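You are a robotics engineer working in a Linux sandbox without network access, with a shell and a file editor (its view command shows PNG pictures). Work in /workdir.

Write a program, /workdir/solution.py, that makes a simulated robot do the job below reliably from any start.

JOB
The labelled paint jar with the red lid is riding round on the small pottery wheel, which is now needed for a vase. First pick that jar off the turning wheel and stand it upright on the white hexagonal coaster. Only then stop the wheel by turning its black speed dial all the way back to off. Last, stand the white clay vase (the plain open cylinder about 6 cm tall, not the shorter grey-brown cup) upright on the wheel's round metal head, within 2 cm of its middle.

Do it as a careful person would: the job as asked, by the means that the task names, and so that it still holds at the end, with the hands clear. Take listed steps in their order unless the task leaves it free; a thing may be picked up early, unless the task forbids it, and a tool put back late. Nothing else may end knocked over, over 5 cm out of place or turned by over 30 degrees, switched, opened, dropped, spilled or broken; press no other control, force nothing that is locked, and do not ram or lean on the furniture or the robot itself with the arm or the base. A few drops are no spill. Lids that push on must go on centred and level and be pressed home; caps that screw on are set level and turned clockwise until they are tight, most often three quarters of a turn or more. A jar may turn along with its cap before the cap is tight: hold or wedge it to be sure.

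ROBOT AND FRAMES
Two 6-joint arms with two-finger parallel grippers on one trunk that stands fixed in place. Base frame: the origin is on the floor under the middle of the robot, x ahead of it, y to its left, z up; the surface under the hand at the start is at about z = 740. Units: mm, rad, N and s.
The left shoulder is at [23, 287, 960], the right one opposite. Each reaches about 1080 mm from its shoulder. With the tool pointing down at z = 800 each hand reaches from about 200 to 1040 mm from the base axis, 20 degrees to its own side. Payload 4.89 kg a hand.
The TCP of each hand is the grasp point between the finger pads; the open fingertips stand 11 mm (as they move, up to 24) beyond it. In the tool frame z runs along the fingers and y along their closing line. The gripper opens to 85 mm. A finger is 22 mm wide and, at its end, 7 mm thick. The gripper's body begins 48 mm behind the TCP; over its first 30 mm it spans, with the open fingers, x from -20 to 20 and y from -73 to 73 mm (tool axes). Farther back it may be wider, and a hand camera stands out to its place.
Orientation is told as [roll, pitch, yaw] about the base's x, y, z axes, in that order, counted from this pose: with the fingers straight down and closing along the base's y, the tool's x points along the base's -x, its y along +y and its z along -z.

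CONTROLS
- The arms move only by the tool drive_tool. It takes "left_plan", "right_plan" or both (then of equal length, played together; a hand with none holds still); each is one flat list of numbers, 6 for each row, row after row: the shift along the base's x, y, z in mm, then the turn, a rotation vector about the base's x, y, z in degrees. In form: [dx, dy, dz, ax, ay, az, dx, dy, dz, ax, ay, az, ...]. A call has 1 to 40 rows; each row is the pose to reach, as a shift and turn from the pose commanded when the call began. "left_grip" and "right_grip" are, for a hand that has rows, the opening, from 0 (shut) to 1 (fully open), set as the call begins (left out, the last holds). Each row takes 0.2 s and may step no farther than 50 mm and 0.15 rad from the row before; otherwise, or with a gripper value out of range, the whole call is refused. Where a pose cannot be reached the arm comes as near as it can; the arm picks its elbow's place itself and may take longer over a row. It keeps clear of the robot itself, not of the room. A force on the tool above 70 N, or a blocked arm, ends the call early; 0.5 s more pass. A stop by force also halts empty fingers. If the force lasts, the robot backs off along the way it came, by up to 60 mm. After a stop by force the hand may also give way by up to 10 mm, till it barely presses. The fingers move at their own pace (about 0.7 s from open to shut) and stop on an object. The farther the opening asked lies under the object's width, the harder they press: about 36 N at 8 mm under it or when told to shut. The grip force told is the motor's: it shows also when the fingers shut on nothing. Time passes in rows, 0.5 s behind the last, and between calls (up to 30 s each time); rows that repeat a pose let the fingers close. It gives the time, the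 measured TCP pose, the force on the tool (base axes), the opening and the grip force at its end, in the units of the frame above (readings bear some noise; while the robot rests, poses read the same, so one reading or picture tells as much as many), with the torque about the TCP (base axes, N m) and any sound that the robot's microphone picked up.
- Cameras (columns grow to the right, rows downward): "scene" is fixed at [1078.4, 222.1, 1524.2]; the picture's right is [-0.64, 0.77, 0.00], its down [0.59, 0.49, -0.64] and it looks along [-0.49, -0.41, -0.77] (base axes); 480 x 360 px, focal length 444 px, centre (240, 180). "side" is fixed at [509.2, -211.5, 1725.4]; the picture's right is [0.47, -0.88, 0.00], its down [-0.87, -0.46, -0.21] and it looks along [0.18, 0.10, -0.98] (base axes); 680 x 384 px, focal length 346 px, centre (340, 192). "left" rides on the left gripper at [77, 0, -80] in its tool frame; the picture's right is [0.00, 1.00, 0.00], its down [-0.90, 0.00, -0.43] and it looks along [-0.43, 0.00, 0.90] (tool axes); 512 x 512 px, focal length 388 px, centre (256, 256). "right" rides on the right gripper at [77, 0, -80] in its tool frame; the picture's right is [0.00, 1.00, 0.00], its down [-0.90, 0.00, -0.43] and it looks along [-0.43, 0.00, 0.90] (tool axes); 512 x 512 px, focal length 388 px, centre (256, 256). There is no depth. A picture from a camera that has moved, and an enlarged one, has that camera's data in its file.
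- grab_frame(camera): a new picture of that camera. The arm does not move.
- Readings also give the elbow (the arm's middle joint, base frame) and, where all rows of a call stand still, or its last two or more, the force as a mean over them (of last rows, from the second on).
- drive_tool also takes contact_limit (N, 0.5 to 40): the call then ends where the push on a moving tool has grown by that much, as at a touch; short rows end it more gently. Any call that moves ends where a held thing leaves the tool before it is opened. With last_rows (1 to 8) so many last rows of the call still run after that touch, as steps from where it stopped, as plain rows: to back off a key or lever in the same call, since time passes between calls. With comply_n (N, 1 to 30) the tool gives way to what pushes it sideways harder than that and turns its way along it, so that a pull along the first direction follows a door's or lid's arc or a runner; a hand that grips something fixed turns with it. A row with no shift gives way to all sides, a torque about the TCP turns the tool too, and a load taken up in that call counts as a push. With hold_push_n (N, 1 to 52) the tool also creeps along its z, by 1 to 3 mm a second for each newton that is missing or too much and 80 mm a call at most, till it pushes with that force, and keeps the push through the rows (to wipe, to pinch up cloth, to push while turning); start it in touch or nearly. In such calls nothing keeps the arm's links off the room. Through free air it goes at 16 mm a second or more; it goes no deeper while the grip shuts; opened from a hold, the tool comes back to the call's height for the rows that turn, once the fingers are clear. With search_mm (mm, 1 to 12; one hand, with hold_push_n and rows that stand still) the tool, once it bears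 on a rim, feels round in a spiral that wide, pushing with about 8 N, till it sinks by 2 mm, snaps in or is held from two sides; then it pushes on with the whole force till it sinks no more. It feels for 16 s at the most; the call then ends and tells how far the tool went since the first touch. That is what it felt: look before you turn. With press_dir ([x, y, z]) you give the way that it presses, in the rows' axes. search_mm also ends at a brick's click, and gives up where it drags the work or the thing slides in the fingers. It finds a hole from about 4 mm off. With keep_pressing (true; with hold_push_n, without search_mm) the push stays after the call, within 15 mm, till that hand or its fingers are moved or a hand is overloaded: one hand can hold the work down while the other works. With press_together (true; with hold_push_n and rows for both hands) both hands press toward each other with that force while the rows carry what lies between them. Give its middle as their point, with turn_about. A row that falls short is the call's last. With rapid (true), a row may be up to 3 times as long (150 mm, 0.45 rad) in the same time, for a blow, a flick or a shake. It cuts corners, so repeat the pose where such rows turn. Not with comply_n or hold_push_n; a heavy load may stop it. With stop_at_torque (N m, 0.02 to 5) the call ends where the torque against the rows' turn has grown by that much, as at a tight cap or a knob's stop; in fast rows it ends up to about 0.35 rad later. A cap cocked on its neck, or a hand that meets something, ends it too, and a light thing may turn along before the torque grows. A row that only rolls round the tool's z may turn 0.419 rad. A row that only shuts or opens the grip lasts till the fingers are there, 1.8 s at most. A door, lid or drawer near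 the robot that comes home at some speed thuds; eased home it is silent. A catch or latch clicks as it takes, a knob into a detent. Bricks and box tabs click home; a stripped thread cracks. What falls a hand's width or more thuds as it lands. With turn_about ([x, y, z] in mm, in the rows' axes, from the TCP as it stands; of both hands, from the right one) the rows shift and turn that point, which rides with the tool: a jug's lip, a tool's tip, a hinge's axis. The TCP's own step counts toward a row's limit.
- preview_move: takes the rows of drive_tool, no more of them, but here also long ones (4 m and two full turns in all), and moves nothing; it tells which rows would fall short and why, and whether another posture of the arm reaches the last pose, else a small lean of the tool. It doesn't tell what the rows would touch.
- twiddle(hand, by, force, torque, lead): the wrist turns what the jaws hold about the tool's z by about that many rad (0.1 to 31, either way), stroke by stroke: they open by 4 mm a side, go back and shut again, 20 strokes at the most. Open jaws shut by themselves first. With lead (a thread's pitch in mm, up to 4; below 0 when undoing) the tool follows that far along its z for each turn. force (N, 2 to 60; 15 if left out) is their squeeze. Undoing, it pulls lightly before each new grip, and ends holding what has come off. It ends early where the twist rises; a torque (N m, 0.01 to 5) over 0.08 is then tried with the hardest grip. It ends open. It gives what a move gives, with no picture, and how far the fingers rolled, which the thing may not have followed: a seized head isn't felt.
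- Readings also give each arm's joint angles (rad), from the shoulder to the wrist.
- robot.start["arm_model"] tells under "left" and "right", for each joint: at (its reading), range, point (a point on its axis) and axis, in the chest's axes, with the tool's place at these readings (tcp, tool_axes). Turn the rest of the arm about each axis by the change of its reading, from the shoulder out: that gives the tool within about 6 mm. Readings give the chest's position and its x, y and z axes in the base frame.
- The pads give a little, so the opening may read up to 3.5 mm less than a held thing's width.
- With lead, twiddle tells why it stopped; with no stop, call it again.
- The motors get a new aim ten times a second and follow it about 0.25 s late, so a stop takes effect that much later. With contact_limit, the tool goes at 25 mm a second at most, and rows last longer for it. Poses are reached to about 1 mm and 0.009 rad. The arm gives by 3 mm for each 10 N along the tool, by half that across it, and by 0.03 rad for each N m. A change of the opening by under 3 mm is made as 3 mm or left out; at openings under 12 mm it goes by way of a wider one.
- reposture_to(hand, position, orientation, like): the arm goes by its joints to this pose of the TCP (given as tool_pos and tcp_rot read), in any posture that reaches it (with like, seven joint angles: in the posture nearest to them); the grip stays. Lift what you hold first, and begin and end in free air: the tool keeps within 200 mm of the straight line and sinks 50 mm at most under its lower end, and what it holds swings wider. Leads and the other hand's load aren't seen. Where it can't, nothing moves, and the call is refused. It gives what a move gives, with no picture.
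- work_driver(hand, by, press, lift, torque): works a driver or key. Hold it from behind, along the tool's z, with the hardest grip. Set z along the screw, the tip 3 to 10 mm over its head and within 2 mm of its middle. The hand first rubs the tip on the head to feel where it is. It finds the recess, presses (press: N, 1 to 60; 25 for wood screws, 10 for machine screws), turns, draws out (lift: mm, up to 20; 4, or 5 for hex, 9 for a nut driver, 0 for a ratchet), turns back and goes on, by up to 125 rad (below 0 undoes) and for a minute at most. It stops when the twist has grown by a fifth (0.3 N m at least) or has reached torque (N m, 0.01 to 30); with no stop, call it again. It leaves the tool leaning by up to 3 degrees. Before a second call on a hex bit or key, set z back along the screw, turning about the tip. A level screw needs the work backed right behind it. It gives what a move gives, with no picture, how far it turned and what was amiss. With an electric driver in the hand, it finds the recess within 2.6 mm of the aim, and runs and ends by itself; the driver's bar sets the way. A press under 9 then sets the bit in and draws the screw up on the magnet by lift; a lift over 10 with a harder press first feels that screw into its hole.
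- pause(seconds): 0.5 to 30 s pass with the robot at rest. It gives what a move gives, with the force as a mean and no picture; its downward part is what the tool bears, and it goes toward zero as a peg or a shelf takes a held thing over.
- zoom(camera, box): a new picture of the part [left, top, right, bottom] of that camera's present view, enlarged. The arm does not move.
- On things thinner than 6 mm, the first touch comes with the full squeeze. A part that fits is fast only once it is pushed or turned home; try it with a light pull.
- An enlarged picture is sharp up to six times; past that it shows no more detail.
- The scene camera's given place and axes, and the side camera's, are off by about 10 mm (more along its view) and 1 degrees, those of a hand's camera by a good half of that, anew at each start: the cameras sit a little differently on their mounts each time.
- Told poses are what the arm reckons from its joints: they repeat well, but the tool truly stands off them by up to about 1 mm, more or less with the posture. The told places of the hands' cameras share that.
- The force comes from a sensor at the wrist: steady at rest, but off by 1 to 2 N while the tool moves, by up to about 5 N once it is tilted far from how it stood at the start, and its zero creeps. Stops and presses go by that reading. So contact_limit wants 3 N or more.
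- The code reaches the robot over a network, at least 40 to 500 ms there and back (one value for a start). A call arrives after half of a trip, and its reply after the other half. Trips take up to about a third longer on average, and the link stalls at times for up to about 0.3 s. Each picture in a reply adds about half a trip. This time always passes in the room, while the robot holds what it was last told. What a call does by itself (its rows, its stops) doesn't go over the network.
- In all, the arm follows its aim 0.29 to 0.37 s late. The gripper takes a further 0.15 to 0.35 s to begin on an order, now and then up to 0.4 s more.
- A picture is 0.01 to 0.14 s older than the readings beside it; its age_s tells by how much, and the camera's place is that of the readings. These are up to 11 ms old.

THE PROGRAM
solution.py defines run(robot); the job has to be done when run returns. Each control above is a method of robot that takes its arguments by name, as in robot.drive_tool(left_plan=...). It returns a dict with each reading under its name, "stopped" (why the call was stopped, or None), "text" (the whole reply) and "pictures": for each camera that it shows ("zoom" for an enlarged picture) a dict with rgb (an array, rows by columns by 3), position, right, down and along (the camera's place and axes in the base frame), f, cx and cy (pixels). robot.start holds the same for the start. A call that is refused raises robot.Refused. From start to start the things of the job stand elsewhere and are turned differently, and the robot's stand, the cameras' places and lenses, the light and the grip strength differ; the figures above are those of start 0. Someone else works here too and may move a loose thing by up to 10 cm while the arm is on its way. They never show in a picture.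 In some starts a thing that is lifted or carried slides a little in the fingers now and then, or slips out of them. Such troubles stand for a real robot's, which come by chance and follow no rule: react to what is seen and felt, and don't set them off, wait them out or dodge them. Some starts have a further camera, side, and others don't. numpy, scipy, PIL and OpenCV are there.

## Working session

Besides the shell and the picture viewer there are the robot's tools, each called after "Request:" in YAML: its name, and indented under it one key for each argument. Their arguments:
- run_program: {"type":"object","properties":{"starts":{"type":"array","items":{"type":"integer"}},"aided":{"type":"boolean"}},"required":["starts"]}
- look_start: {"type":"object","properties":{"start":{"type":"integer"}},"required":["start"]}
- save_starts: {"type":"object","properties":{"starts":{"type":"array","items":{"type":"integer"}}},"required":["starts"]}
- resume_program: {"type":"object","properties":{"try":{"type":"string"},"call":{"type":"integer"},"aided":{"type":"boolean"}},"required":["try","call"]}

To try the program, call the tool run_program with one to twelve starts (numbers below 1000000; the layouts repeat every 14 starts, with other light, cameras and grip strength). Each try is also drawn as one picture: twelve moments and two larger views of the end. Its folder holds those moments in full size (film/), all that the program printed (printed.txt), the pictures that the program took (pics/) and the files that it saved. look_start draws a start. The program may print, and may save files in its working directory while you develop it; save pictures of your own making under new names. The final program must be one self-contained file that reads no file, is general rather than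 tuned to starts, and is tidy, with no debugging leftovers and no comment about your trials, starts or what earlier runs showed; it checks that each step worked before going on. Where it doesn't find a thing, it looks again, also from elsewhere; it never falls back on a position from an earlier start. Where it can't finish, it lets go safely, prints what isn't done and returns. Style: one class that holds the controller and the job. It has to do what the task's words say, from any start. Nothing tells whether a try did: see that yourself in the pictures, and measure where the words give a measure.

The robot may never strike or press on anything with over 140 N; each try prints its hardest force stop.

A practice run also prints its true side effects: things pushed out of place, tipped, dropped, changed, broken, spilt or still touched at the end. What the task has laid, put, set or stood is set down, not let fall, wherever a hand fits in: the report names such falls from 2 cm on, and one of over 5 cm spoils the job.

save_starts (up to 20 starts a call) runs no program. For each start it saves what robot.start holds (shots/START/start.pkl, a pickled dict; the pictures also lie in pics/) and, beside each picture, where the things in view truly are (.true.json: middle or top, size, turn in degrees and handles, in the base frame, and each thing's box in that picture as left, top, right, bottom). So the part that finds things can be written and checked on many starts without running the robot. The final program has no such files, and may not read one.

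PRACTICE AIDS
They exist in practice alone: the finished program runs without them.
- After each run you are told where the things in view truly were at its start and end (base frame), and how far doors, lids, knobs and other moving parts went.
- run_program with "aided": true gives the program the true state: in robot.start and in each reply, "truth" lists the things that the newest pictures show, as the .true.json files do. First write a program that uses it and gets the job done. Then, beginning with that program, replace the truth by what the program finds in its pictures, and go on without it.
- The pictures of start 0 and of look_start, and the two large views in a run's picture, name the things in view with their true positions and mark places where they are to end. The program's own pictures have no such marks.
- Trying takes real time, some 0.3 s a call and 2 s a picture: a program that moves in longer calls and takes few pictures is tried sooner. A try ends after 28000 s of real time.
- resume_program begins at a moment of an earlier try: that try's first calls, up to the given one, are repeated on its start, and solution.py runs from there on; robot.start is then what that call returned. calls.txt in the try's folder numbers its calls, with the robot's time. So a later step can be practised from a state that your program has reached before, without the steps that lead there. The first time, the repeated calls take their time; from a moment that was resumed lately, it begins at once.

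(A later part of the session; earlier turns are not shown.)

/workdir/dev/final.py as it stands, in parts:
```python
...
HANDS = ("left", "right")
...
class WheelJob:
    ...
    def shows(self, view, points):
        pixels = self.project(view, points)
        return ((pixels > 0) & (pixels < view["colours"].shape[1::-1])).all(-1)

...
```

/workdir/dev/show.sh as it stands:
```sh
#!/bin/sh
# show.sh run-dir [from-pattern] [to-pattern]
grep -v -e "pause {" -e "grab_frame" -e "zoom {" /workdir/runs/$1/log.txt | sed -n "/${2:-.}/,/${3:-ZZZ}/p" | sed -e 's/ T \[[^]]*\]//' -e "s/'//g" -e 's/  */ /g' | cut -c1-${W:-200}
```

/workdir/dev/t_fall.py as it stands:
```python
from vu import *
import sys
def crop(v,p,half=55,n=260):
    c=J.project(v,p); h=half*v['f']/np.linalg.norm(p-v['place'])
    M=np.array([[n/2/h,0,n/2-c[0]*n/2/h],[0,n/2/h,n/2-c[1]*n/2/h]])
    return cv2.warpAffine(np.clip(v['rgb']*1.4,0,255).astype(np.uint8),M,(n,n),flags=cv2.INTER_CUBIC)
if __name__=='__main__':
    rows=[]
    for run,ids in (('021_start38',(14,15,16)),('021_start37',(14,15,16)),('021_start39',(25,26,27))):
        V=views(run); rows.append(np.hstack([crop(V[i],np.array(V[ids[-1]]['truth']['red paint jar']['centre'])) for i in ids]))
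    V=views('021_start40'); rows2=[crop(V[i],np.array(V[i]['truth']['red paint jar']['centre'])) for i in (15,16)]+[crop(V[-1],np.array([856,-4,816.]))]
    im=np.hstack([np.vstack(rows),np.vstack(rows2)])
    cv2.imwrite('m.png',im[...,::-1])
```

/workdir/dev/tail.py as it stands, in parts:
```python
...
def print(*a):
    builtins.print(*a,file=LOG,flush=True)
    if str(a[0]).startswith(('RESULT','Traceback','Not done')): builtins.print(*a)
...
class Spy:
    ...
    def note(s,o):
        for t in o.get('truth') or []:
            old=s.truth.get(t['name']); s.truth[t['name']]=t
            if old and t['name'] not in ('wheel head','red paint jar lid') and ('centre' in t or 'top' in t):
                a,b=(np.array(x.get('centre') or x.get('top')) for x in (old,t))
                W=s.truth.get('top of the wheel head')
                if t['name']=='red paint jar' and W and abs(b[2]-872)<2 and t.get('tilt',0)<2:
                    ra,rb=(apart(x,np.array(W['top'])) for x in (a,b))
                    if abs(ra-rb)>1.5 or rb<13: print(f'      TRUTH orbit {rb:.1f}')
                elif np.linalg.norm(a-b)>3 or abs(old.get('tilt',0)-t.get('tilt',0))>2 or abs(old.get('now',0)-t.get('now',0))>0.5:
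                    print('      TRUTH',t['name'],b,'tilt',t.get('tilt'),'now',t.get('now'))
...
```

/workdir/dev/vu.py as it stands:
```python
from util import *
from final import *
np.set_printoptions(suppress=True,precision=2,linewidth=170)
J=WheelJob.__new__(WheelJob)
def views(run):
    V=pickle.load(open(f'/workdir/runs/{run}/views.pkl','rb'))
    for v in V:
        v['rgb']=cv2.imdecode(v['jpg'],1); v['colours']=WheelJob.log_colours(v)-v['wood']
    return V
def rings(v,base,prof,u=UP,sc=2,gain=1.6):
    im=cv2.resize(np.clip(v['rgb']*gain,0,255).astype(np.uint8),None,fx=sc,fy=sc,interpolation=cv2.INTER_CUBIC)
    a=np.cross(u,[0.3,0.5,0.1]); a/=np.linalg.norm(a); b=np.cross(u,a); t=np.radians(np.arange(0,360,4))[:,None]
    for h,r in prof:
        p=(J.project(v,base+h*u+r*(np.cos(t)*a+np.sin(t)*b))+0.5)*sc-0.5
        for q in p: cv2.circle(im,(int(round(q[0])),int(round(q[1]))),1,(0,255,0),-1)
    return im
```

Request:
run_program:
  starts: [42,43,44,45,46,47]
  aided: true

```text
start 42: the program ran to its end; ended at 1197 s after 485 calls; force stops 1, the hardest at 70 N; side effects: dry vase tipped; dry vase was dropped, not set down; dry clay vase was let fall 13 cm into its place; picture: runs/023_start42/film.png
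truly, at the start (base frame, mm): red paint jar middle [988.0, -145.0, 872.0], turned 42.0 degrees; hexagonal clay coaster middle [541.0, -193.0, 743.0], turned -72.0 degrees; wheel speed dial middle [902.0, -81.0, 794.0], turned to 60.0 degrees (shut 0.0, open 120.0); dry clay vase middle [713.0, -84.0, 771.0], turned -99.0 degrees; top of the wheel head top [976.0, -155.0, 842.0], turned 52.0 degrees; lump of soft clay middle [498.0, -449.0, 766.0]; clay roller middle [555.0, -513.0, 765.0], turned -135.0 degrees; round clay coaster middle [584.0, -336.0, 743.0], turned -135.0 degrees; canvas board middle [513.0, -470.0, 746.0], turned -135.0 degrees; unpainted clay star middle [723.0, -335.0, 752.0], turned -135.0 degrees; water bowl middle [714.0, -523.0, 768.0], turned -135.0 degrees; water jug middle [856.0, -438.0, 812.0], turned 115.0 degrees; water sprayer trigger middle [944.0, -356.0, 920.0], turned to -0.0 degrees (shut 0.0, open 20.0); damp clay bowl middle [772.0, -277.0, 762.0], turned -135.0 degrees; wooden modelling spatula middle [635.0, -588.0, 742.0], turned -45.0 degrees; art brush middle [775.0, -695.0, 866.0], turned -117.0 degrees
truly, at the end (base frame, mm): red paint jar middle [538.0, -193.0, 777.0], turned -99.0 degrees; hexagonal clay coaster middle [541.0, -193.0, 743.0], turned -72.0 degrees; wheel speed dial middle [902.0, -81.0, 794.0], turned to 0.0 degrees (shut 0.0, open 120.0); dry clay vase middle [789.0, -31.0, 771.0], turned 76.0 degrees; top of the wheel head top [976.0, -155.0, 842.0], turned 27.0 degrees; art brush middle [775.0, -695.0, 866.0], turned -117.0 degrees; art brush middle [787.0, -698.0, 866.0], turned -85.0 degrees; art brush middle [802.0, -690.0, 866.0], turned -37.0 degrees; art brush middle [805.0, -677.0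, 864.0], turned -40.0 degrees; rubber stamp middle [563.0, -785.0, 777.0], turned -120.0 degrees; brush jar middle [785.0, -676.0, 815.0], turned -135.0 degrees; ink pad middle [679.0, -773.0, 747.0], turned -134.0 degrees; care card middle [569.0, -654.0, 740.0], its own corners [[499.0, -631.0, 740.0], [582.0, -727.0, 740.0], [640.0, -677.0, 740.0], [556.0, -581.0, 740.0]], 100% lying open; pink sponge middle [485.0, -718.0, 756.0]; wooden modelling spatula middle [635.0, -588.0, 742.0], turned -45.0 degrees; ink pad lid middle [732.0, -824.0, 745.0], turned to 180.0 degrees (shut 0.0, open 180.0)
truly, parts that move: wheel speed dial turns from 0 (shut) to 120 (open) degrees: 60 at the start, -0 to 60.4 on the way, 0 at the end; water sprayer trigger turns from 0 (shut) to 20 (open) degrees: -0 at the start, -0 to -0 on the way, -0 at the end; wheel head turns from 0 (shut) to 180 (open) degrees: 7027.1 at the start, 7027.1 to 192762 on the way, 192762 at the end; kitchen scale tare button slides from 0 (shut) to 2 (open) mm: -0 at the start, -0 to -0 on the way, -0 at the end; top drawer slides from 0 (shut) to 304 (open) mm: 0 at the start, 0 to 0 on the way, 0 at the end; heat dial turns from 0 (shut) to 120 (open) degrees: 0 at the start, 0 to 0 on the way, 0 at the end; ink pad lid turns from 0 (shut) to 180 (open) degrees: 180 at the start, 180 to 180 on the way, 180 at the end
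RESULT jar [ 539. -193.  777.] [ 541. -193.  743.]
RESULT jar [ 538. -193.  777.] [ 541. -193.  743.]
Not done the vase is not on the middle of the wheel

start 43: the program ran to its end; ended at 562 s after 212 calls; force stops 0; side effects: red paint was dropped, not set down; picture: runs/023_start43/film.png
truly, at the start (base frame, mm): red paint jar middle [1016.0, -34.0, 872.0], turned 75.0 degrees; hexagonal clay coaster middle [503.0, -34.0, 743.0], turned 120.0 degrees; wheel speed dial middle [937.0, 25.0, 794.0], turned to 60.0 degrees (shut 0.0, open 120.0); dry clay vase middle [970.0, 308.0, 771.0], turned 97.0 degrees; top of the wheel head top [1011.0, -49.0, 842.0], turned 85.0 degrees; round clay coaster middle [619.0, -230.0, 743.0], turned -135.0 degrees; lump of soft clay middle [533.0, -343.0, 766.0]; canvas board middle [548.0, -364.0, 746.0], turned -135.0 degrees; unpainted clay star middle [758.0, -229.0, 752.0], turned -135.0 degrees; clay roller middle [590.0, -407.0, 765.0], turned -135.0 degrees; ware board middle [778.0, -134.0, 744.0], turned -135.0 degrees; damp clay bowl middle [808.0, -171.0, 762.0], turned -135.0 degrees; damp clay tile middle [798.0, -55.0, 752.0], turned -135.0 degrees
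truly, at the end (base frame, mm): red paint jar middle [870.0, -69.0, 779.0], turned -128.0 degrees; hexagonal clay coaster middle [503.0, -34.0, 743.0], turned 120.0 degrees; wheel speed dial middle [937.0, 25.0, 794.0], turned to 60.0 degrees (shut 0.0, open 120.0); dry clay vase middle [970.0, 308.0, 771.0], turned 97.0 degrees; top of the wheel head top [1011.0, -49.0, 842.0], turned -38.0 degrees; red paint jar lid middle [870.0, -69.0, 806.0], turned -128.0 degrees; damp clay cup middle [864.0, -118.0, 774.0], turned -138.0 degrees; damp clay tile middle [795.0, -56.0, 752.0], turned -136.0 degrees; damp clay bowl middle [807.0, -171.0, 762.0], turned -135.0 degrees; ware board middle [778.0, -134.0, 744.0], turned -135.0 degrees; wheel head middle [1011.0, -50.0, 838.0], turned to 204937.1 degrees (shut 0.0, open 180.0); mini pottery wheel middle [990.0, -29.0, 787.0], turned -135.0 degrees; unpainted clay star middle [758.0, -229.0, 752.0], turned -135.0 degrees; water sprayer middle [1001.0, -272.0, 852.0], turned -45.0 degrees; water jug middle [891.0, -332.0, 812.0], turned 115.0 degrees; round clay coaster middle [619.0, -230.0, 743.0], turned -135.0 degrees
truly, parts that move: wheel speed dial turns from 0 (shut) to 120 (open) degrees: 60 at the start, 60 to 60 on the way, 60 at the end; kitchen scale tare button slides from 0 (shut) to 2 (open) mm: -0 at the start, -0 to -0 on the way, -0 at the end; wheel head turns from 0 (shut) to 180 (open) degrees: 14893.1 at the start, 14893.1 to 204937 on the way, 204937 at the end; water sprayer trigger turns from 0 (shut) to 20 (open) degrees: -0 at the start, -0 to -0 on the way, -0 at the end
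RESULT jar [500. -32. 777.] [503. -34. 743.]
Not done the jar is not on the middle of the coaster

start 44: the program ran to its end; ended at 334 s after 153 calls; force stops 0; side effects: red paint was dropped, not set down; picture: runs/023_start44/film.png
truly, at the start (base frame, mm): red paint jar middle [685.0, 582.0, 872.0], turned 174.0 degrees; hexagonal clay coaster middle [324.0, 312.0, 743.0], turned -161.0 degrees; wheel speed dial middle [595.0, 580.0, 794.0], turned to 60.0 degrees (shut 0.0, open 120.0); dry clay vase middle [489.0, 608.0, 771.0], turned -36.0 degrees; top of the wheel head top [700.0, 580.0, 842.0], turned -176.0 degrees; red paint jar lid middle [685.0, 582.0, 899.0], turned 174.0 degrees; lump of soft clay middle [570.0, 34.0, 766.0]; clay roller middle [655.0, 30.0, 765.0], turned -90.0 degrees; kitchen scale tare button middle [534.0, 735.0, 759.0], slid to -0.0 (shut 0.0, open 2.0); canvas board middle [595.0, 30.0, 746.0], turned -90.0 degrees; wheel head middle [700.0, 580.0, 838.0], turned to 2793.5 degrees (shut 0.0, open 180.0); damp clay tile middle [553.0, 425.0, 752.0], turned -90.0 degrees; mini pottery wheel middle [671.0, 580.0, 787.0], turned -90.0 degrees; damp clay cup middle [640.0, 435.0, 774.0], turned -90.0 degrees; round clay coaster middle [550.0, 175.0, 743.0], turned -90.0 degrees; kitchen scale middle [620.0, 790.0, 749.0], turned -90.0 degrees
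truly, at the end (base frame, mm): red paint jar middle [342.0, 643.0, 770.0], turned 126.0 degrees; hexagonal clay coaster middle [324.0, 312.0, 743.0], turned -161.0 degrees; wheel speed dial middle [595.0, 580.0, 794.0], turned to 60.0 degrees (shut 0.0, open 120.0); dry clay vase middle [489.0, 608.0, 771.0], turned -36.0 degrees; top of the wheel head top [700.0, 580.0, 842.0], turned 76.0 degrees; red paint jar lid middle [342.0, 643.0, 797.0], turned 126.0 degrees; kitchen scale tare button middle [534.0, 735.0, 759.0], slid to -0.0 (shut 0.0, open 2.0); damp clay tile middle [553.0, 424.0, 752.0], turned -90.0 degrees; mini pottery wheel middle [671.0, 580.0, 787.0], turned -90.0 degrees; kitchen scale middle [620.0, 790.0, 749.0], turned -90.0 degrees; damp clay cup middle [640.0, 435.0, 774.0], turned -90.0 degrees; wheel head middle [700.0, 580.0, 838.0], turned to 122925.5 degrees (shut 0.0, open 180.0); ware board middle [595.0, 355.0, 744.0], turned -90.0 degrees; clay pinch bowl middle [617.0, -488.0, 751.0], turned -90.0 degrees; clay stopper middle [611.0, -527.0, 748.0], turned -90.0 degrees; damp clay bowl middle [642.0, 350.0, 762.0], turned -90.0 degrees
truly, parts that move: wheel speed dial turns from 0 (shut) to 120 (open) degrees: 60 at the start, 60 to 60 on the way, 60 at the end; kitchen scale tare button slides from 0 (shut) to 2 (open) mm: -0 at the start, -0 to -0 on the way, -0 at the end; wheel head turns from 0 (shut) to 180 (open) degrees: 2793.5 at the start, 2793.5 to 122926 on the way, 122926 at the end; water sprayer trigger turns from 0 (shut) to 20 (open) degrees: -0 at the start, -0 to -0 on the way, -0 at the end; heat dial turns from 0 (shut) to 120 (open) degrees: 0 at the start, 0 to 0 on the way, 0 at the end; power knob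 turns from 0 (shut) to 70 (open) degrees: 0 at the start, 0 to 0 on the way, 0 at the end; dryer door turns from 0 (shut) to 115 (open) degrees: 0 at the start, 0 to 0 on the way, 0 at the end
Not done the jar is not on the middle of the coaster

start 45: the program ran to its end; ended at 639 s after 245 calls; force stops 0; side effects: red paint was dropped, not set down; dry vase was dropped, not set down; picture: runs/023_start45/film.png
truly, at the start (base frame, mm): red paint jar middle [970.0, 1.0, 872.0], turned 114.0 degrees; hexagonal clay coaster middle [792.0, 136.0, 743.0], turned 89.0 degrees; wheel speed dial middle [902.0, 60.0, 794.0], turned to 60.0 degrees (shut 0.0, open 120.0); dry clay vase middle [910.0, 416.0, 771.0], turned -16.0 degrees; top of the wheel head top [976.0, -14.0, 842.0], turned 124.0 degrees; round clay coaster middle [583.0, -195.0, 743.0], turned -135.0 degrees; unpainted clay star middle [723.0, -193.0, 752.0], turned -135.0 degrees; lump of soft clay middle [498.0, -308.0, 766.0]; clay roller middle [555.0, -371.0, 765.0], turned -135.0 degrees; damp clay bowl middle [772.0, -135.0, 762.0], turned -135.0 degrees; canvas board middle [513.0, -329.0, 746.0], turned -135.0 degrees; water bowl middle [714.0, -382.0, 768.0], turned -135.0 degrees; ware board middle [742.0, -99.0, 744.0], turned -135.0 degrees; water jug middle [856.0, -297.0, 812.0], turned 115.0 degrees; water sprayer trigger middle [944.0, -215.0, 920.0], turned to -0.0 degrees (shut 0.0, open 20.0); damp clay cup middle [831.0, -74.0, 774.0], turned -135.0 degrees
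truly, at the end (base frame, mm): red paint jar middle [789.0, 136.0, 777.0], turned 98.0 degrees; hexagonal clay coaster middle [792.0, 136.0, 743.0], turned 89.0 degrees; wheel speed dial middle [902.0, 60.0, 794.0], turned to 0.0 degrees (shut 0.0, open 120.0); dry clay vase middle [978.0, -13.0, 873.0], turned -97.0 degrees; top of the wheel head top [976.0, -14.0, 842.0], turned 63.0 degrees; pink sponge middle [484.0, -576.0, 756.0]; emery cloth middle [383.0, -594.0, 743.0], its own corners [[366.0, -541.0, 755.0], [284.0, -561.0, 744.0], [456.0, -686.0, 745.0], [466.0, -629.0, 740.0]], 100% lying open; clay roller middle [555.0, -371.0, 765.0], turned -135.0 degrees; lump of soft clay middle [498.0, -308.0, 766.0]; care card middle [569.0, -513.0, 740.0], its own corners [[499.0, -490.0, 740.0], [582.0, -585.0, 740.0], [640.0, -536.0, 740.0], [556.0, -440.0, 740.0]], 100% lying open; canvas board middle [513.0, -329.0, 746.0], turned -135.0 degrees; sanding sponge middle [258.0, -580.0, 753.0]; rubber stamp middle [566.0, -643.0, 777.0], turned -125.0 degrees; wooden modelling spatula middle [635.0, -447.0, 742.0], turned -45.0 degrees; clay chiminea middle [248.0, -693.0, 792.0], turned -151.0 degrees; art brush middle [775.0, -554.0, 866.0], turned -117.0 degrees
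truly, parts that move: wheel speed dial turns from 0 (shut) to 120 (open) degrees: 60 at the start, -0 to 60 on the way, 0 at the end; water sprayer trigger turns from 0 (shut) to 20 (open) degrees: -0 at the start, -0 to -0 on the way, -0 at the end; kitchen scale tare button slides from 0 (shut) to 2 (open) mm: -0 at the start, -0 to -0 on the way, -0 at the end; wheel head turns from 0 (shut) to 180 (open) degrees: 11577.5 at the start, 11577.5 to 176598 on the way, 176598 at the end; heat dial turns from 0 (shut) to 120 (open) degrees: 0 at the start, 0 to 0 on the way, 0 at the end; power knob turns from 0 (shut) to 70 (open) degrees: 0 at the start, 0 to 0 on the way, 0 at the end
RESULT jar [790. 135. 777.] [792. 136. 743.]
RESULT jar [789. 136. 777.] [792. 136. 743.]
RESULT vase [978. -13. 873.] [976. -14. 842.]

start 46: the program ran to its end; ended at 594 s after 211 calls; force stops 0; side effects: red paint was dropped, not set down; dry vase was dropped, not set down; picture: runs/023_start46/film.png
truly, at the start (base frame, mm): red paint jar middle [982.0, -70.0, 872.0], turned 67.0 degrees; hexagonal clay coaster middle [761.0, 221.0, 743.0], turned -162.0 degrees; wheel speed dial middle [902.0, -11.0, 794.0], turned to 60.0 degrees (shut 0.0, open 120.0); dry clay vase middle [703.0, 82.0, 771.0], turned -149.0 degrees; top of the wheel head top [976.0, -85.0, 842.0], turned 77.0 degrees; round clay coaster middle [583.0, -266.0, 743.0], turned -135.0 degrees; lump of soft clay middle [498.0, -379.0, 766.0]; unpainted clay star middle [723.0, -264.0, 752.0], turned -135.0 degrees; ware board middle [742.0, -170.0, 744.0], turned -135.0 degrees; damp clay bowl middle [772.0, -206.0, 762.0], turned -135.0 degrees; damp clay tile middle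 [762.0, -90.0, 752.0], turned -135.0 degrees; canvas board middle [513.0, -400.0, 746.0], turned -135.0 degrees; clay roller middle [555.0, -442.0, 765.0], turned -135.0 degrees; damp clay cup middle [831.0, -145.0, 774.0], turned -135.0 degrees
truly, at the end (base frame, mm): red paint jar middle [758.0, 222.0, 777.0], turned -106.0 degrees; hexagonal clay coaster middle [761.0, 221.0, 743.0], turned -162.0 degrees; wheel speed dial middle [902.0, -11.0, 794.0], turned to 0.0 degrees (shut 0.0, open 120.0); dry clay vase middle [975.0, -85.0, 873.0], turned -124.0 degrees; top of the wheel head top [976.0, -85.0, 842.0], turned 178.0 degrees; lump of soft clay middle [498.0, -379.0, 766.0]; clay roller middle [555.0, -442.0, 765.0], turned -135.0 degrees; canvas board middle [513.0, -400.0, 746.0], turned -135.0 degrees; pink sponge middle [484.0, -647.0, 756.0]; care card middle [569.0, -583.0, 740.0], its own corners [[499.0, -560.0, 740.0], [582.0, -656.0, 740.0], [640.0, -606.0, 740.0], [556.0, -511.0, 740.0]], 100% lying open; emery cloth middle [383.0, -665.0, 743.0], its own corners [[366.0, -612.0, 755.0], [284.0, -631.0, 744.0], [456.0, -757.0, 745.0], [465.0, -700.0, 740.0]], 100% lying open; sanding sponge middle [258.0, -651.0, 753.0]; wooden modelling spatula middle [635.0, -518.0, 742.0], turned -45.0 degrees; rubber stamp middle [566.0, -714.0, 777.0], turned -125.0 degrees; art brush middle [775.0, -624.0, 866.0], turned -117.0 degrees; round clay coaster middle [583.0, -266.0, 743.0], turned -135.0 degrees
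truly, parts that move: wheel speed dial turns from 0 (shut) to 120 (open) degrees: 60 at the start, -0 to 60 on the way, 0 at the end; wheel head turns from 0 (shut) to 180 (open) degrees: 6793.1 at the start, 6793.1 to 153313 on the way, 153313 at the end; kitchen scale tare button slides from 0 (shut) to 2 (open) mm: -0 at the start, -0 to -0 on the way, -0 at the end; water sprayer trigger turns from 0 (shut) to 20 (open) degrees: -0 at the start, -0 to -0 on the way, -0 at the end; top drawer slides from 0 (shut) to 304 (open) mm: 0 at the start, 0 to 0 on the way, 0 at the end; second drawer slides from 0 (shut) to 304 (open) mm: 0 at the start, 0 to 0 on the way, 0 at the end; heat dial turns from 0 (shut) to 120 (open) degrees: 0 at the start, 0 to 0 on the way, 0 at the end; power knob turns from 0 (shut) to 70 (open) degrees: 0 at the start, 0 to 0 on the way, 0 at the end
RESULT jar [760. 222. 777.] [761. 221. 743.]
RESULT jar [758. 222. 777.] [761. 221. 743.]
RESULT vase [975. -85. 873.] [976. -85. 842.]

start 47: the program ran to its end; ended at 1031 s after 427 calls; force stops 2, the hardest at 74 N; side effects: dry vase tipped; dry vase was dropped, not set down; red paint was dropped, not set down; dry clay vase was let fall 14 cm into its place; picture: runs/023_start47/film.png
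truly, at the start (base frame, mm): red paint jar middle [735.0, 576.0, 872.0], turned -165.0 degrees; hexagonal clay coaster middle [370.0, 382.0, 743.0], turned 152.0 degrees; wheel speed dial middle [645.0, 580.0, 794.0], turned to 60.0 degrees (shut 0.0, open 120.0); dry clay vase middle [319.0, 619.0, 771.0], turned -59.0 degrees; top of the wheel head top [750.0, 580.0, 842.0], turned -155.0 degrees; red paint jar lid middle [735.0, 576.0, 899.0], turned -165.0 degrees; wheel head middle [750.0, 580.0, 838.0], turned to 2815.1 degrees (shut 0.0, open 180.0); lump of soft clay middle [620.0, 35.0, 766.0]; damp clay tile middle [603.0, 425.0, 752.0], turned -90.0 degrees; mini pottery wheel middle [720.0, 580.0, 787.0], turned -90.0 degrees; damp clay cup middle [690.0, 435.0, 774.0], turned -90.0 degrees; round clay coaster middle [600.0, 175.0, 743.0], turned -90.0 degrees; canvas board middle [645.0, 30.0, 746.0], turned -90.0 degrees; kitchen scale tare button middle [584.0, 735.0, 759.0], slid to -0.0 (shut 0.0, open 2.0); water sprayer trigger middle [869.0, 415.0, 920.0], turned to -0.0 degrees (shut 0.0, open 20.0); clay roller middle [705.0, 30.0, 765.0], turned -90.0 degrees
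truly, at the end (base frame, mm): red paint jar middle [369.0, 378.0, 777.0], turned -62.0 degrees; hexagonal clay coaster middle [370.0, 382.0, 743.0], turned 152.0 degrees; wheel speed dial middle [645.0, 580.0, 794.0], turned to 0.0 degrees (shut 0.0, open 120.0); dry clay vase middle [453.0, 717.0, 771.0], turned 37.0 degrees; top of the wheel head top [750.0, 580.0, 842.0], turned -36.0 degrees; sanding sponge middle [654.0, -342.0, 753.0]; clay chiminea middle [719.0, -420.0, 792.0], turned -106.0 degrees; paper towel middle [706.0, -454.0, 740.0], its own corners [[634.0, -376.0, 740.0], [641.0, -558.0, 740.0], [796.0, -546.0, 740.0], [760.0, -334.0, 740.0]], 100% lying open; clay pinch bowl middle [667.0, -488.0, 751.0], turned -90.0 degrees; clay stopper middle [661.0, -527.0, 748.0], turned -90.0 degrees; paper towel middle [712.0, -514.0, 741.0], its own corners [[629.0, -382.0, 742.0], [652.0, -688.0, 742.0], [831.0, -607.0, 740.0], [792.0, -369.0, 741.0]], 100% lying open; pink sponge middle [800.0, -165.0, 756.0]; red paint jar lid middle [369.0, 379.0, 804.0], turned -62.0 degrees; rubber stamp middle [905.0, -155.0, 777.0], turned -80.0 degrees; care card middle [815.0, -60.0, 740.0], its own corners [[749.0, -93.0, 740.0], [876.0, -102.0, 740.0], [881.0, -27.0, 740.0], [754.0, -18.0, 740.0]], 100% lying open; damp clay tile middle [603.0, 424.0, 752.0], turned -90.0 degrees
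truly, parts that move: wheel speed dial turns from 0 (shut) to 120 (open) degrees: 60 at the start, -0 to 60 on the way, 0 at the end; wheel head turns from 0 (shut) to 180 (open) degrees: 2815.1 at the start, 2815.1 to 120654 on the way, 120654 at the end; kitchen scale tare button slides from 0 (shut) to 2 (open) mm: -0 at the start, -0 to -0 on the way, -0 at the end; water sprayer trigger turns from 0 (shut) to 20 (open) degrees: -0 at the start, -0 to -0 on the way, -0 at the end; heat dial turns from 0 (shut) to 120 (open) degrees: 0 at the start, 0 to 0 on the way, 0 at the end; top drawer slides from 0 (shut) to 304 (open) mm: 0 at the start, 0 to 0 on the way, 0 at the end; power knob turns from 0 (shut) to 70 (open) degrees: 0 at the start, 0 to 0 on the way, 0 at the end; dryer door turns from 0 (shut) to 115 (open) degrees: 0 at the start, 0 to 0 on the way, 0 at the end
RESULT jar [370. 380. 777.] [370. 382. 743.]
RESULT jar [369. 378. 777.] [370. 382. 743.]
Not done the vase is not on the middle of the wheel
```

```bash
cd /workdir && python dev/rec.py '023_*' | cut -c1-700
```

```text
== 023_start42
pick set[543 -192 781 10 40 ]
INJECT jar 80 of 433 F:0.96 [786.2 -117.8 777.7] 148 0.25306957281586673 err [-1.8 2.2 0.7] STAND set[567 -83 774 0 -65 ] pick set[543 -192 781 10 40 ] RESULT jar [539. -193. 777.] [541. -193. 743.] pick set[985 -155 876 8 40 ] pick set[541 -192 781 10 40 ]
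INJECT jar 81 of 434 MOVED damp clay cup [827. -224. 774.] F:0.95 [817.6 -141.7 774.7] 128 0.04667491759475263 err [2.6 -1.7 -0.3] STAND F:0.95 [820.6 -144.7 776.9] 131 0.0 err [1.6 -1.7 1.9] STAND set[779 43 774 13 5 ] F:0.92 [778.3 39.3 766.1] 106 0.052460166965994696 err [1.3 -2.7 -0.9] STAND set[567 -83 774 0 -65 ] pick set[541 -192 781 10 40 ] RESULT jar [538. -193. 777.] [541. -193. 743.] pick set[977 -155 883 8 17]
INJECT vase 31 of 271 nf0.41 nf0.47 F:0.75 [664. -724.5 759.9] 88 -0.18334680076628385 err [-125. -693.5 -11.1] STAND BLOCKED#260 F:0.74 [664.8 -718.9 759.3] 73 -0.28450394704351234 err [-124.2 -687.9 -11.7] STAND DROP#288 MOVED ink pad [662. -740. 747.] MOVED ink pad lid [714. -791. 745.] MOVED ink pad [667. -724. 747.] MOVED ink pad lid [719. -775. 745.] F:0.73 [663.2 -717.7 765.1] 74 -0.2611686809351992 err [-125.8 -686.7 -5.9] STAND MOVED ink pad [663. -742. 747.] MOVED ink pad lid [716. -793. 745.] F:0.76 [652.8 -742.5 759.1] -125 -0.12214886858559917 err [-136.2 -711.5 -11.9] STAND MOVED ink pad [669. -738. 747.] MOVED ink pad lid [722. -789. 745.] F:0.75 [661.2 -740.3 759.3] -109 -0.3
== 023_start43
pick set[501 -34 781 27 40 ]
INJECT jar 85 of 506 MOVED damp clay tile [795. -56. 752.] F:0.95 [865.3 -48.9 773.3] 133 -0.06705571489636757 err [0.3 -0.9 -1.7] STAND set[811 65 774 14 15 ] F:0.95 [801.7 58.9 762.9] 101 -0.0577134871389829 err [-0.3 -3.1 -4.1] STAND DROP#79 F:0.95 [803.1 55.5 762.9] 101 0.12974492161532913 err [0.1 0.5 -3.1] STAND set[642 66 774 -19 -45 ] pick set[501 -34 781 -33 40 ] RESULT jar [500. -32. 777.] [503. -34. 743.] pick set[1017 -49 876 13 40 ] pick set[500 -33 781 28 40 ]
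INJECT jar 80 of 506 MOVED damp clay cup [864. -118. 774.] pick FAIL pick FAIL pick FAIL pick FAIL pick FAIL pick FAIL pick FAIL pick FAIL pick FAIL Not done the jar is not on the middle of the coaster
== 023_start44
pick set[324 310 781 55 40 ]
INJECT jar 95 of 459 nf0.36 nf0.43 nf0.52 F:0.91 [341.8 571.8 764.7] 67 0.0 err [-0.2 -5.2 -2.3] STAND set[421 819 774 62 25 ] pick set[324 310 781 55 40 ] pick FAIL pick FAIL pick FAIL pick FAIL pick FAIL pick FAIL pick FAIL Not done the jar is not on the middle of the coaster
== 023_start45
pick set[790 136 781 -11 40 ]
INJECT jar 91 of 235 nf0.33 nf0.41 F:0.97 [614.8 128.5 763.9] 161 0.16052472666514062 err [-2.2 1.5 -3.1] STAND set[649 -29 774 2 -45 ] pick set[790 136 781 28 40 ] RESULT jar [790. 135. 777.] [792. 136. 743.] pick set[982 -12 876 16 40 ] pick set[791 136 781 28 40 ]
INJECT jar 80 of 236 F:0.92 [815.4 186.6 763.1] -103 0.2746310345152244 err [-0.6 -2.4 -5.9] STAND set[606 12 774 -25 -45 ] pick set[791 136 781 -11 40 ] RESULT jar [789. 136. 777.] [792. 136. 743.] pick set[974 -12 883 -17 35 ]
INJECT vase 105 of 434 F:0.97 [932.8 368.4 763.1] 93 -0.33674572459821633 err [-1.2 3.4 1.1] STAND set[649 -27 781 -26 25 ] pick set[974 -12 883 -17 35 ] RESULT vase [978. -13. 873.] [976. -14. 842.]
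== 023_start46
pick set[761 221 781 39 40 ]
INJECT jar 112 of 373 pick set[761 221 781 -5 40 ] RESULT jar [760. 222. 777.] [761. 221. 743.] pick set[983 -84 876 12 40 ] pick set[761 221 781 39 40 ]
INJECT jar 88 of 372 F:0.91 [917.9 157.9 762.5] -107 0.13420564851936373 err [-1.1 -0.1 -4.5] STAND BLOCKED#106 set[565 -11 774 1 -65 ] pick set[761 221 781 -5 40 ] RESULT jar [758. 222. 777.] [761. 221. 743.] pick FAIL pick set[975 -84 883 12 22]
INJECT vase 88 of 290 F:0.89 [751.9 69.1 765.7] 108 -0.12179561436648265 err [-1.1 4.1 3.7] STAND set[565 -11 781 2 -65 ] pick set[975 -84 883 12 22] RESULT vase [975. -85. 873.] [976. -85. 842.]
== 023_start47
pick set[370 382 781 63 40 ]
INJECT jar 79 of 425 pick set[370 382 781 63 40 ] RESULT jar [370. 380. 777.] [370. 382. 743.] pick set[758 580 876 23 40 ] pick set[369 381 781 63 40 ]
INJECT jar 107 of 426 F:0.94 [487.5 454.3 771.1] -45 0.997740110105718 err [-0.5 -0.7 1.1] pick set[369 381 781 63 40 ] RESULT jar [369. 378. 777.] [370. 382. 743.] pick set[750 580 883 23 0 ]
INJECT vase 104 of 433 nf0.36 nf0.41 nf0.38 nf0.54 F:0.84 [1011.5 430.1 782.3] 81 -0.40790634709093565 err [558.5 -286.9 11.3] STAND STOP#207 nf0.37 nf0.63 nf0.66 nf0.39 F:0.76 [254.5 463.4 800.7] 39 -0.17017443330820917 err [-198.5 -253.6 29.7] STAND nf0.44 nf0.44 nf0.1  nf0.55 nf0.7  STOP#290 nf0.08 nf0.33 F:0.78 [635. -317.4 767.7] -44 -0.3768622112031604 err [182. -1034.4 -3.3] STAND BLOCKED#314 MOVED clay chiminea [719. -420. 792.] F:0.8 [632.8 -324.2 759.3] 3 -0.28338856829987247 err [179.8 -1041.2 -11.7] STAND F:0.77 [641. -319.2 764.9] -42 -0.3212562853108113 err [188. -1036.2 -6.1] STAND MOVED sanding sponge [669. -346. 753.] MOVED emery cloth [739. -247. 743.] F:0.78 [667.6 -338.4 
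```

```bash
cd /workdir && W=150 sh dev/show.sh 023_start43 "INJECT jar 80" | grep -v -e "^let_go" -e "= pick" | sed -n 3,22p; echo; W=150 sh dev/show.sh 023_start44 "= find_fallen" | grep -v -e "^let_go" -e "= pick" | sed -n '14,52p'; echo;  W=150 sh dev/show.sh 023_start42 "INJECT vase" | grep -e body -e search -e TRUTH | head -12;  W=150 sh dev/show.sh 023_start47 "INJECT vase" | grep -e body -e search -e TRUTH | head -12
```

```text
 TRUTH red paint jar [926. -47. 920.] tilt 0 now None
 #155 t=460.1 r rows=4 {right_grip: 0.77} -> [866. -46.3 925.3 17.8 40.6] F [ 2.7 1.1 -0.5] open 65.9 0.1 heard: thud
 TRUTH red paint jar [870. -69. 779.] tilt 0 now None
 TRUTH damp clay cup [ 864. -118. 774.] tilt 0 now None
 #156 t=462.3 r rows=3 {right_grip: 0.0} -> [866.1 -46.3 925.3 17.8 40.6] F [ 2.7 1.3 -0.7] open 0.0 15.8 
 #157 t=464.8 r rows=3 {right_grip: 1.0} -> [866.1 -46.3 925.3 17.8 40.6] F [ 2.8 1.3 -0.5] open 84.6 0.0 
 #158 t=467.4 r rows=9 {} -> [827.8 -58. 995.5 17.8 40.5] F [ 2.2 1.1 -0.9] open 84.6 0.1 
 #159 t=470.3 r rows=10 {right_grip: 1.0} -> [858. -48.3 960. 16.4 3. ] F [0.3 0. 0.4] open 84.6 0.1 
 search jar z 803 [(0.99, [873.3, -69.0]), (0.26, [856.8, -106.4])] err [3.3 0. ]
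pick jar right [873.3 -69. 774.4 49.6 40. ]
 #162 t=475.8 r rows=13 {right_grip: 1.0} -> [848.2 -99.8 844.7 49.8 39.8] F [1.5 2.7 0.5] open 84.6 0.1 
 search jar z 797 [(0.58, [868.0, -69.6]), (0.44, [876.3, -78.6])] err [-2. -0.6]
 #165 t=480.8 r rows=13 {right_grip: 1.0} -> [865.3 -70.6 960.2 14.9 3.1] F [ 1.1 -0.2 0.6] open 84.6 0.2 
 search jar z 803 [(0.99, [873.2, -68.7]), (0.41, [843.1, -86.0])] err [3.2 0.3]
pick jar right [873.2 -68.7 774.4 49.7 40. ]
 #168 t=486.1 r rows=13 {right_grip: 1.0} -> [846.9 -99.3 843.8 49.6 39.8] F [1.7 2.3 0.1] open 84.6 0.0 
 search jar z 797 [(0.55, [861.8, -67.4]), (0.46, [875.5, -78.3])] err [-8.2 1.6]
 #171 t=491.1 r rows=13 {right_grip: 1.0} -> [865.6 -71.4 960.6 14.9 3.3] F [0. 0.2 0.2] open 84.6 0.0 
 search jar z 803 [(0.99, [873.5, -68.7]), (0.28, [843.3, -91.4])] err [3.5 0.3]
pick jar right [873.5 -68.7 774.4 49.7 40. ]

 TRUTH paper towel [ 656. -454. 740.] tilt None now None
 TRUTH paper towel [ 662. -514. 741.] tilt None now None
 TRUTH paper towel [ 656. -454. 740.] tilt None now None
 TRUTH paper towel [ 662. -514. 741.] tilt None now None
 #72 t=182.3 l rows=12 {left_grip: 1.0} -> [ 317.7 503.3 1017.6 55.4 22. ] F [-0.8 0.8 0.5] open 85.2 0.1 
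 TRUTH paper towel [ 656. -454. 740.] tilt None now None
 TRUTH paper towel [ 662. -514. 741.] tilt None now None
 TRUTH paper towel [ 656. -454. 740.] tilt None now None
 TRUTH paper towel [ 662. -514. 741.] tilt None now None
 TRUTH paper towel [ 656. -454. 740.] tilt None now None
 TRUTH paper towel [ 662. -514. 741.] tilt None now None
 #75 t=187.2 l rows=13 {left_grip: 1.0} -> [ 421.3 820.2 1029.7 62.4 -5.8] F [-0.1 0.1 0.2] open 85.2 0.0 
 TRUTH paper towel [ 656. -454. 740.] tilt None now None
 TRUTH paper towel [ 662. -514. 741.] tilt None now None
 TRUTH paper towel [ 656. -454. 740.] tilt None now None
 TRUTH paper towel [ 662. -514. 741.] tilt None now None
 TRUTH paper towel [ 656. -454. 740.] tilt None now None
 TRUTH paper towel [ 662. -514. 741.] tilt None now None
 = free_spot [421.2 819.4 803.4]
 #78 t=192.8 l rows=16 {} -> [343.3 575.3 841.4 66.6 -64.9] F [-0.9 0.2 0.5] open 85.2 0.0 
 TRUTH paper towel [ 656. -454. 740.] tilt None now None
 #79 t=195.0 l rows=7 {contact_limit: 8, left_grip: 0.85} -> [342.9 573.7 816.9 67.1 -65.1] F [-1.1 0.8 -0.2] open 72.4 0.2 
 #80 t=198.2 l rows=12 {contact_limit: 8} -> [342.5 574.5 772.4 67.1 -65.1] F [-1. -0.1 -0.1] open 72.4 0.1 
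 #81 t=200.2 l rows=3 {left_grip: 0.0} -> [342.5 574.6 772.5 67.1 -65.1] F [-1.2 0. 0. ] open 53.6 41.7 
 #82 t=202.1 l rows=5 {} -> [342.8 574.5 802.3 67.1 -65.1] F [-0.3 0.3 -1.5] open 53.6 41.2 
 TRUTH red paint jar [343. 577. 797.] tilt 93 now None
set_down jar [421.2 819.4 774.4 62.3 25. ]
 #83 t=207.8 l rows=24 {} -> [421.2 819.2 823.9 62.6 25. ] F [-0.5 0.4 0.3] open 53.6 41.0 
 TRUTH red paint jar [424. 825. 826.] tilt 3 now None
 #84 t=210.8 l rows=11 {contact_limit: 6} -> [421.1 819.5 786.4 62.6 25. ] F [-0.3 0.6 0.6] open 53.6 40.9 
 TRUTH red paint jar [424. 825. 789.] tilt 3 now None
 #85 t=214.5 l rows=38 {contact_limit: 4} -> [420.8 819.3 768.6 62. 25.2] F [-0.6 1.3 1.5] open 53.6 40.7 stopped in row 15 (left hand): the force on 
 TRUTH red paint jar [423. 825. 771.] tilt 3 now None
 #86 t=216.5 l rows=3 {left_grip: 1.0} -> [420.8 819.3 768.6 62. 25.2] F [-0.5 1.6 0.7] open 84.8 0.0 
 TRUTH red paint jar [423. 824. 770.] tilt 0 now None
 #87 t=219.1 l rows=9 {} -> [402. 784.5 838.7 62. 25.3] F [-0.5 0.7 0.5] open 84.8 0.1 
 #88 t=222.3 l rows=12 {left_grip: 1.0} -> [427.9 833.2 959.7 62.6 -6. ] F [-0.8 -0.4 -0.1] open 84.8 0.1 
 TRUTH paper towel [ 662. -514. 741.] tilt None now None
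 TRUTH paper towel [ 656. -454. 740.] tilt None now None

 TRUTH dry clay vase [746. -92. 915.] tilt 0 now None
 TRUTH dry clay vase [789. -31. 771.] tilt 179 now None
 search vase z 849 [(0.49, [917.5, -103.9]), (0.39, [913.5, -36.4])] err [128.5 -72.9]
 body vase [47] 0.47 [974.5 41.1 771.5] 135 0.0 err [185.5 72.1 0.5]
 body vase [48, 49] 0.41 [969.7 60.3 766.7] 120 0.0 err [180.7 91.3 -4.3]
 search vase z 849 [(0.66, [969.8, -34.5]), (0.59, [925.8, -89.1])] err [180.8 -3.5]
 body vase [50] 0.68 [ 958.5 -126.9 873.5] 135 0.0 err [169.5 -95.9 102.5]
 body vase [51, 52] 0.47 [ 948.9 -150.9 873.5] 0 0.0 err [ 159.9 -119.9 102.5]
 search vase z 803 [(0.84, [745.8, -592.5]), (0.71, [92.0, -406.8]), (0.7, [1042.7, -403.8])] err [ -43.2 -561.5]
 search vase z 803 [(0.67, [1396.0, 84.9]), (0.66, [500.6, -584.1]), (0.65, [465.9, -547.1])] err [607. 115.9]
 TRUTH art brush [ 787. -698. 866.] tilt 87 now None
 TRUTH art brush [ 805. -677. 864.] tilt 95 now None
 TRUTH dry clay vase [422. 609. 917.] tilt 0 now None
 TRUTH dry clay vase [454. 716. 772.] tilt 176 now None
 TRUTH dry clay vase [453. 717. 771.] tilt 179 now None
 search vase z 803 [(0.55, [553.1, 761.3]), (0.43, [563.2, 720.4])] err [100.1 44.3]
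 body vase [33] 0.59 [558.9 800.6 771.5] 60 0.0 err [105.9 83.6 0.5]
 body vase [34, 35] 0.36 [549.3 800.6 785.9] -135 0.0 err [96.3 83.6 14.9]
 search vase z 849 [(0.46, [651.8, 575.6]), (0.43, [549.9, 751.4])] err [ 198.8 -141.4]
 body vase [36] 0.5 [578.9 728.6 771.5] -15 0.0 err [125.9 11.6 0.5]
 body vase [37, 38] 0.41 [598.1 728.6 761.9] 165 0.0 err [145.1 11.6 -9.1]
 search vase z 803 [(0.61, [697.5, 645.1]), (0.59, [718.0, 563.9]), (0.55, [752.1, 662.6])] err [244.5 -71.9]
 search vase z 803 [(0.89, [4.6, 390.2]), (0.74, [61.2, 429.1]), (0.7, [985.7, 431.3])] err [-448.4 -326.8]
 search vase z 803 [(0.36, [173.2, 418.2]), (0.34, [146.3, 296.5])] err [-279.8 -298.8]
```

```bash
cd /workdir && sed -i 's/grep -v -e "pause {"/grep -v -e "TRUTH paper towel" -e "TRUTH art brush" -e "pause {"/' dev/show.sh && sed -i "s/t\['name'\] not in ('wheel head','red paint jar lid')/t['name'] not in ('wheel head','red paint jar lid','paper towel','art brush')/" dev/tail.py; W=150 sh dev/show.sh 023_start44 "#88 " | grep -v -e "^let_go" -e "= pick" | sed -n '1,30p'; cd dev; python - <<'E'
from t_fall import *
def row(run,ids,p,half=75): V=views(run); return np.hstack([crop(V[i],np.array(p,float),half,260) for i in ids])
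def near(run,p,n0,k=4):
    V=views(run); ids=[i for i,v in enumerate(V) if v['n']>n0 and v['camera'] in HANDS and J.shows(v,np.array(p,float))][:k]; print(run,ids); return (ids*4)[:4]
rows=[row(r,near(r,p,n0),p) for r,p,n0 in (('023_start42',[789,-31,771],195),('023_start47',[453,717,771],150),('023_start43',[870,-69,779],158),('023_start44',[342,643,770],104))]
cv2.imwrite('m.png',np.vstack(rows)[...,::-1])
E
grep -n -A2 "INJECT vase" /workdir/runs/023_start4[27]/log.txt | cut -c1-90
```

```text
 #88 t=222.3 l rows=12 {left_grip: 1.0} -> [427.9 833.2 959.7 62.6 -6. ] F [-0.8 -0.4 -0.1] open 84.8 0.1 
 search jar z 803 [(1.0, [423.4, 823.0]), (0.2, [465.9, 817.4])] err [ 0.4 -1. ]
pick jar left [423.4 823. 774.4 62.3 40. ]
 #91 t=227.7 l rows=13 {left_grip: 1.0} -> [404.9 787.6 844. 62. 39.7] F [-1. 0.7 1.5] open 84.8 0.1 
 search jar z 803 [(0.99, [422.4, 822.0]), (0.34, [427.0, 822.2])] err [-0.6 -2. ]
 #94 t=232.5 l rows=12 {contact_limit: 8, left_grip: 1.0} -> [422.6 822.7 814.7 62. 40.3] F [-1. 1.2 0.5] open 84.8 0.1 
 #95 t=235.5 l rows=11 {contact_limit: 8} -> [423.2 822.5 773.8 62.5 40. ] F [-1.5 1.5 1.4] open 84.8 0.1 
 #96 t=237.8 l rows=3 {left_grip: 0.0} -> [423.2 822.5 773.9 62.6 40.1] F [-1.3 1.2 1.6] open 53.6 41.7 
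 #97 t=239.6 l rows=5 {} -> [423.4 822.9 804.3 62.6 39.6] F [-1.1 1. -0.8] open 53.6 40.8 
 TRUTH red paint jar [424. 824. 800.] tilt 0 now None
set_down jar [324.4 310.9 781.4 55.5 40. ]
 #98 t=242.8 l rows=25 {} -> [378.3 591. 924.4 59.4 39.9] F [-1.7 1. -0.1] open 53.6 41.5 
 TRUTH red paint jar [379. 592. 921.] tilt 0 now None
aim_jar [324.4 310.9 781.4 55.5 40. ]
 seat [ 2.5 28.8] err [ 1.4 -0.8]
 search coaster z 0 [(0.0, None)] err None
 = aim_jar [323. 308.8 781.6 55.5 40. ]
 #101 t=245.3 l rows=14 {} -> [378.4 591.1 924.9 59.4 39.9] F [-1.1 1.1 0.2] open 53.6 41.0 
 #102 t=246.6 l rows=35 {contact_limit: 6} -> [378.4 591.1 924.9 59.4 39.9] F [-1.6 0.8 0.2] open 53.6 41.0 
 #103 t=247.6 l rows=34 {contact_limit: 6} -> [378.4 591.1 924.9 59.4 39.9] F [-1.4 0.8 -0.5] open 53.6 40.9 
 #104 t=249.0 l rows=37 {contact_limit: 4} -> [378.4 591.1 924.9 59.4 39.9] F [-1.5 1. -0.2] open 53.6 40.8 
 #105 t=250.2 l rows=36 {contact_limit: 4} -> [378.4 591.1 924.9 59.4 39.9] F [-1.5 0.8 -0.5] open 53.6 41.1 
 #106 t=251.4 l rows=36 {contact_limit: 4} -> [378.4 591.1 924.9 59.4 39.9] F [-1.6 1.1 -0.1] open 53.6 41.3 
 #107 t=252.6 l rows=36 {contact_limit: 4} -> [378.4 591.1 924.9 59.4 39.9] F [-1.2 1. -0.2] open 53.6 41.1 
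 #108 t=253.8 l rows=36 {contact_limit: 4} -> [378.4 591.1 924.9 59.4 39.9] F [-1.2 1. -0.2] open 53.6 41.1 
 #109 t=255.1 l rows=36 {contact_limit: 4} -> [378.4 591.1 924.9 59.4 39.9] F [-1.5 1.1 -0.1] open 53.6 41.5 
 #110 t=257.1 l rows=3 {left_grip: 1.0} -> [378.4 591. 924.8 59.4 40.2] F [-1.7 0.9 0.9] open 85.2 0.1 heard: thud
 TRUTH red paint jar [342. 643. 770.] tilt 0 now None
 #111 t=259.7 l rows=9 {} -> [358. 556.4 994.8 59.5 40.2] F [-0.9 1.2 1. ] open 85.2 0.1 
 #112 t=262.8 l rows=11 {left_grip: 1.0} -> [388.7 603.8 960.3 50. -6.1] F [-0.5 0. 0.3] open 85.2 0.0 
023_start42 [45, 46, 47, 48]
023_start47 [35, 36, 37, 38]
023_start43 [33, 34, 35, 36]
023_start44 [31, 32, 33, 34]
/workdir/runs/023_start42/log.txt:419:INJECT vase 31 of 271
/workdir/runs/023_start42/log.txt-420-  #216 t=570.8 r rows=7 {} -> [745.8 -92.1 925.2  15
/workdir/runs/023_start42/log.txt-421-      TRUTH dry clay vase [746. -92. 915.] tilt 0 no
--
/workdir/runs/023_start47/log.txt:279:INJECT vase 104 of 433
/workdir/runs/023_start47/log.txt-280-  #138 t=364.1 l rows=9 {} -> [422.5 610.  924.6  53
/workdir/runs/023_start47/log.txt-281-      TRUTH dry clay vase [422. 609. 917.] tilt 0 no
```

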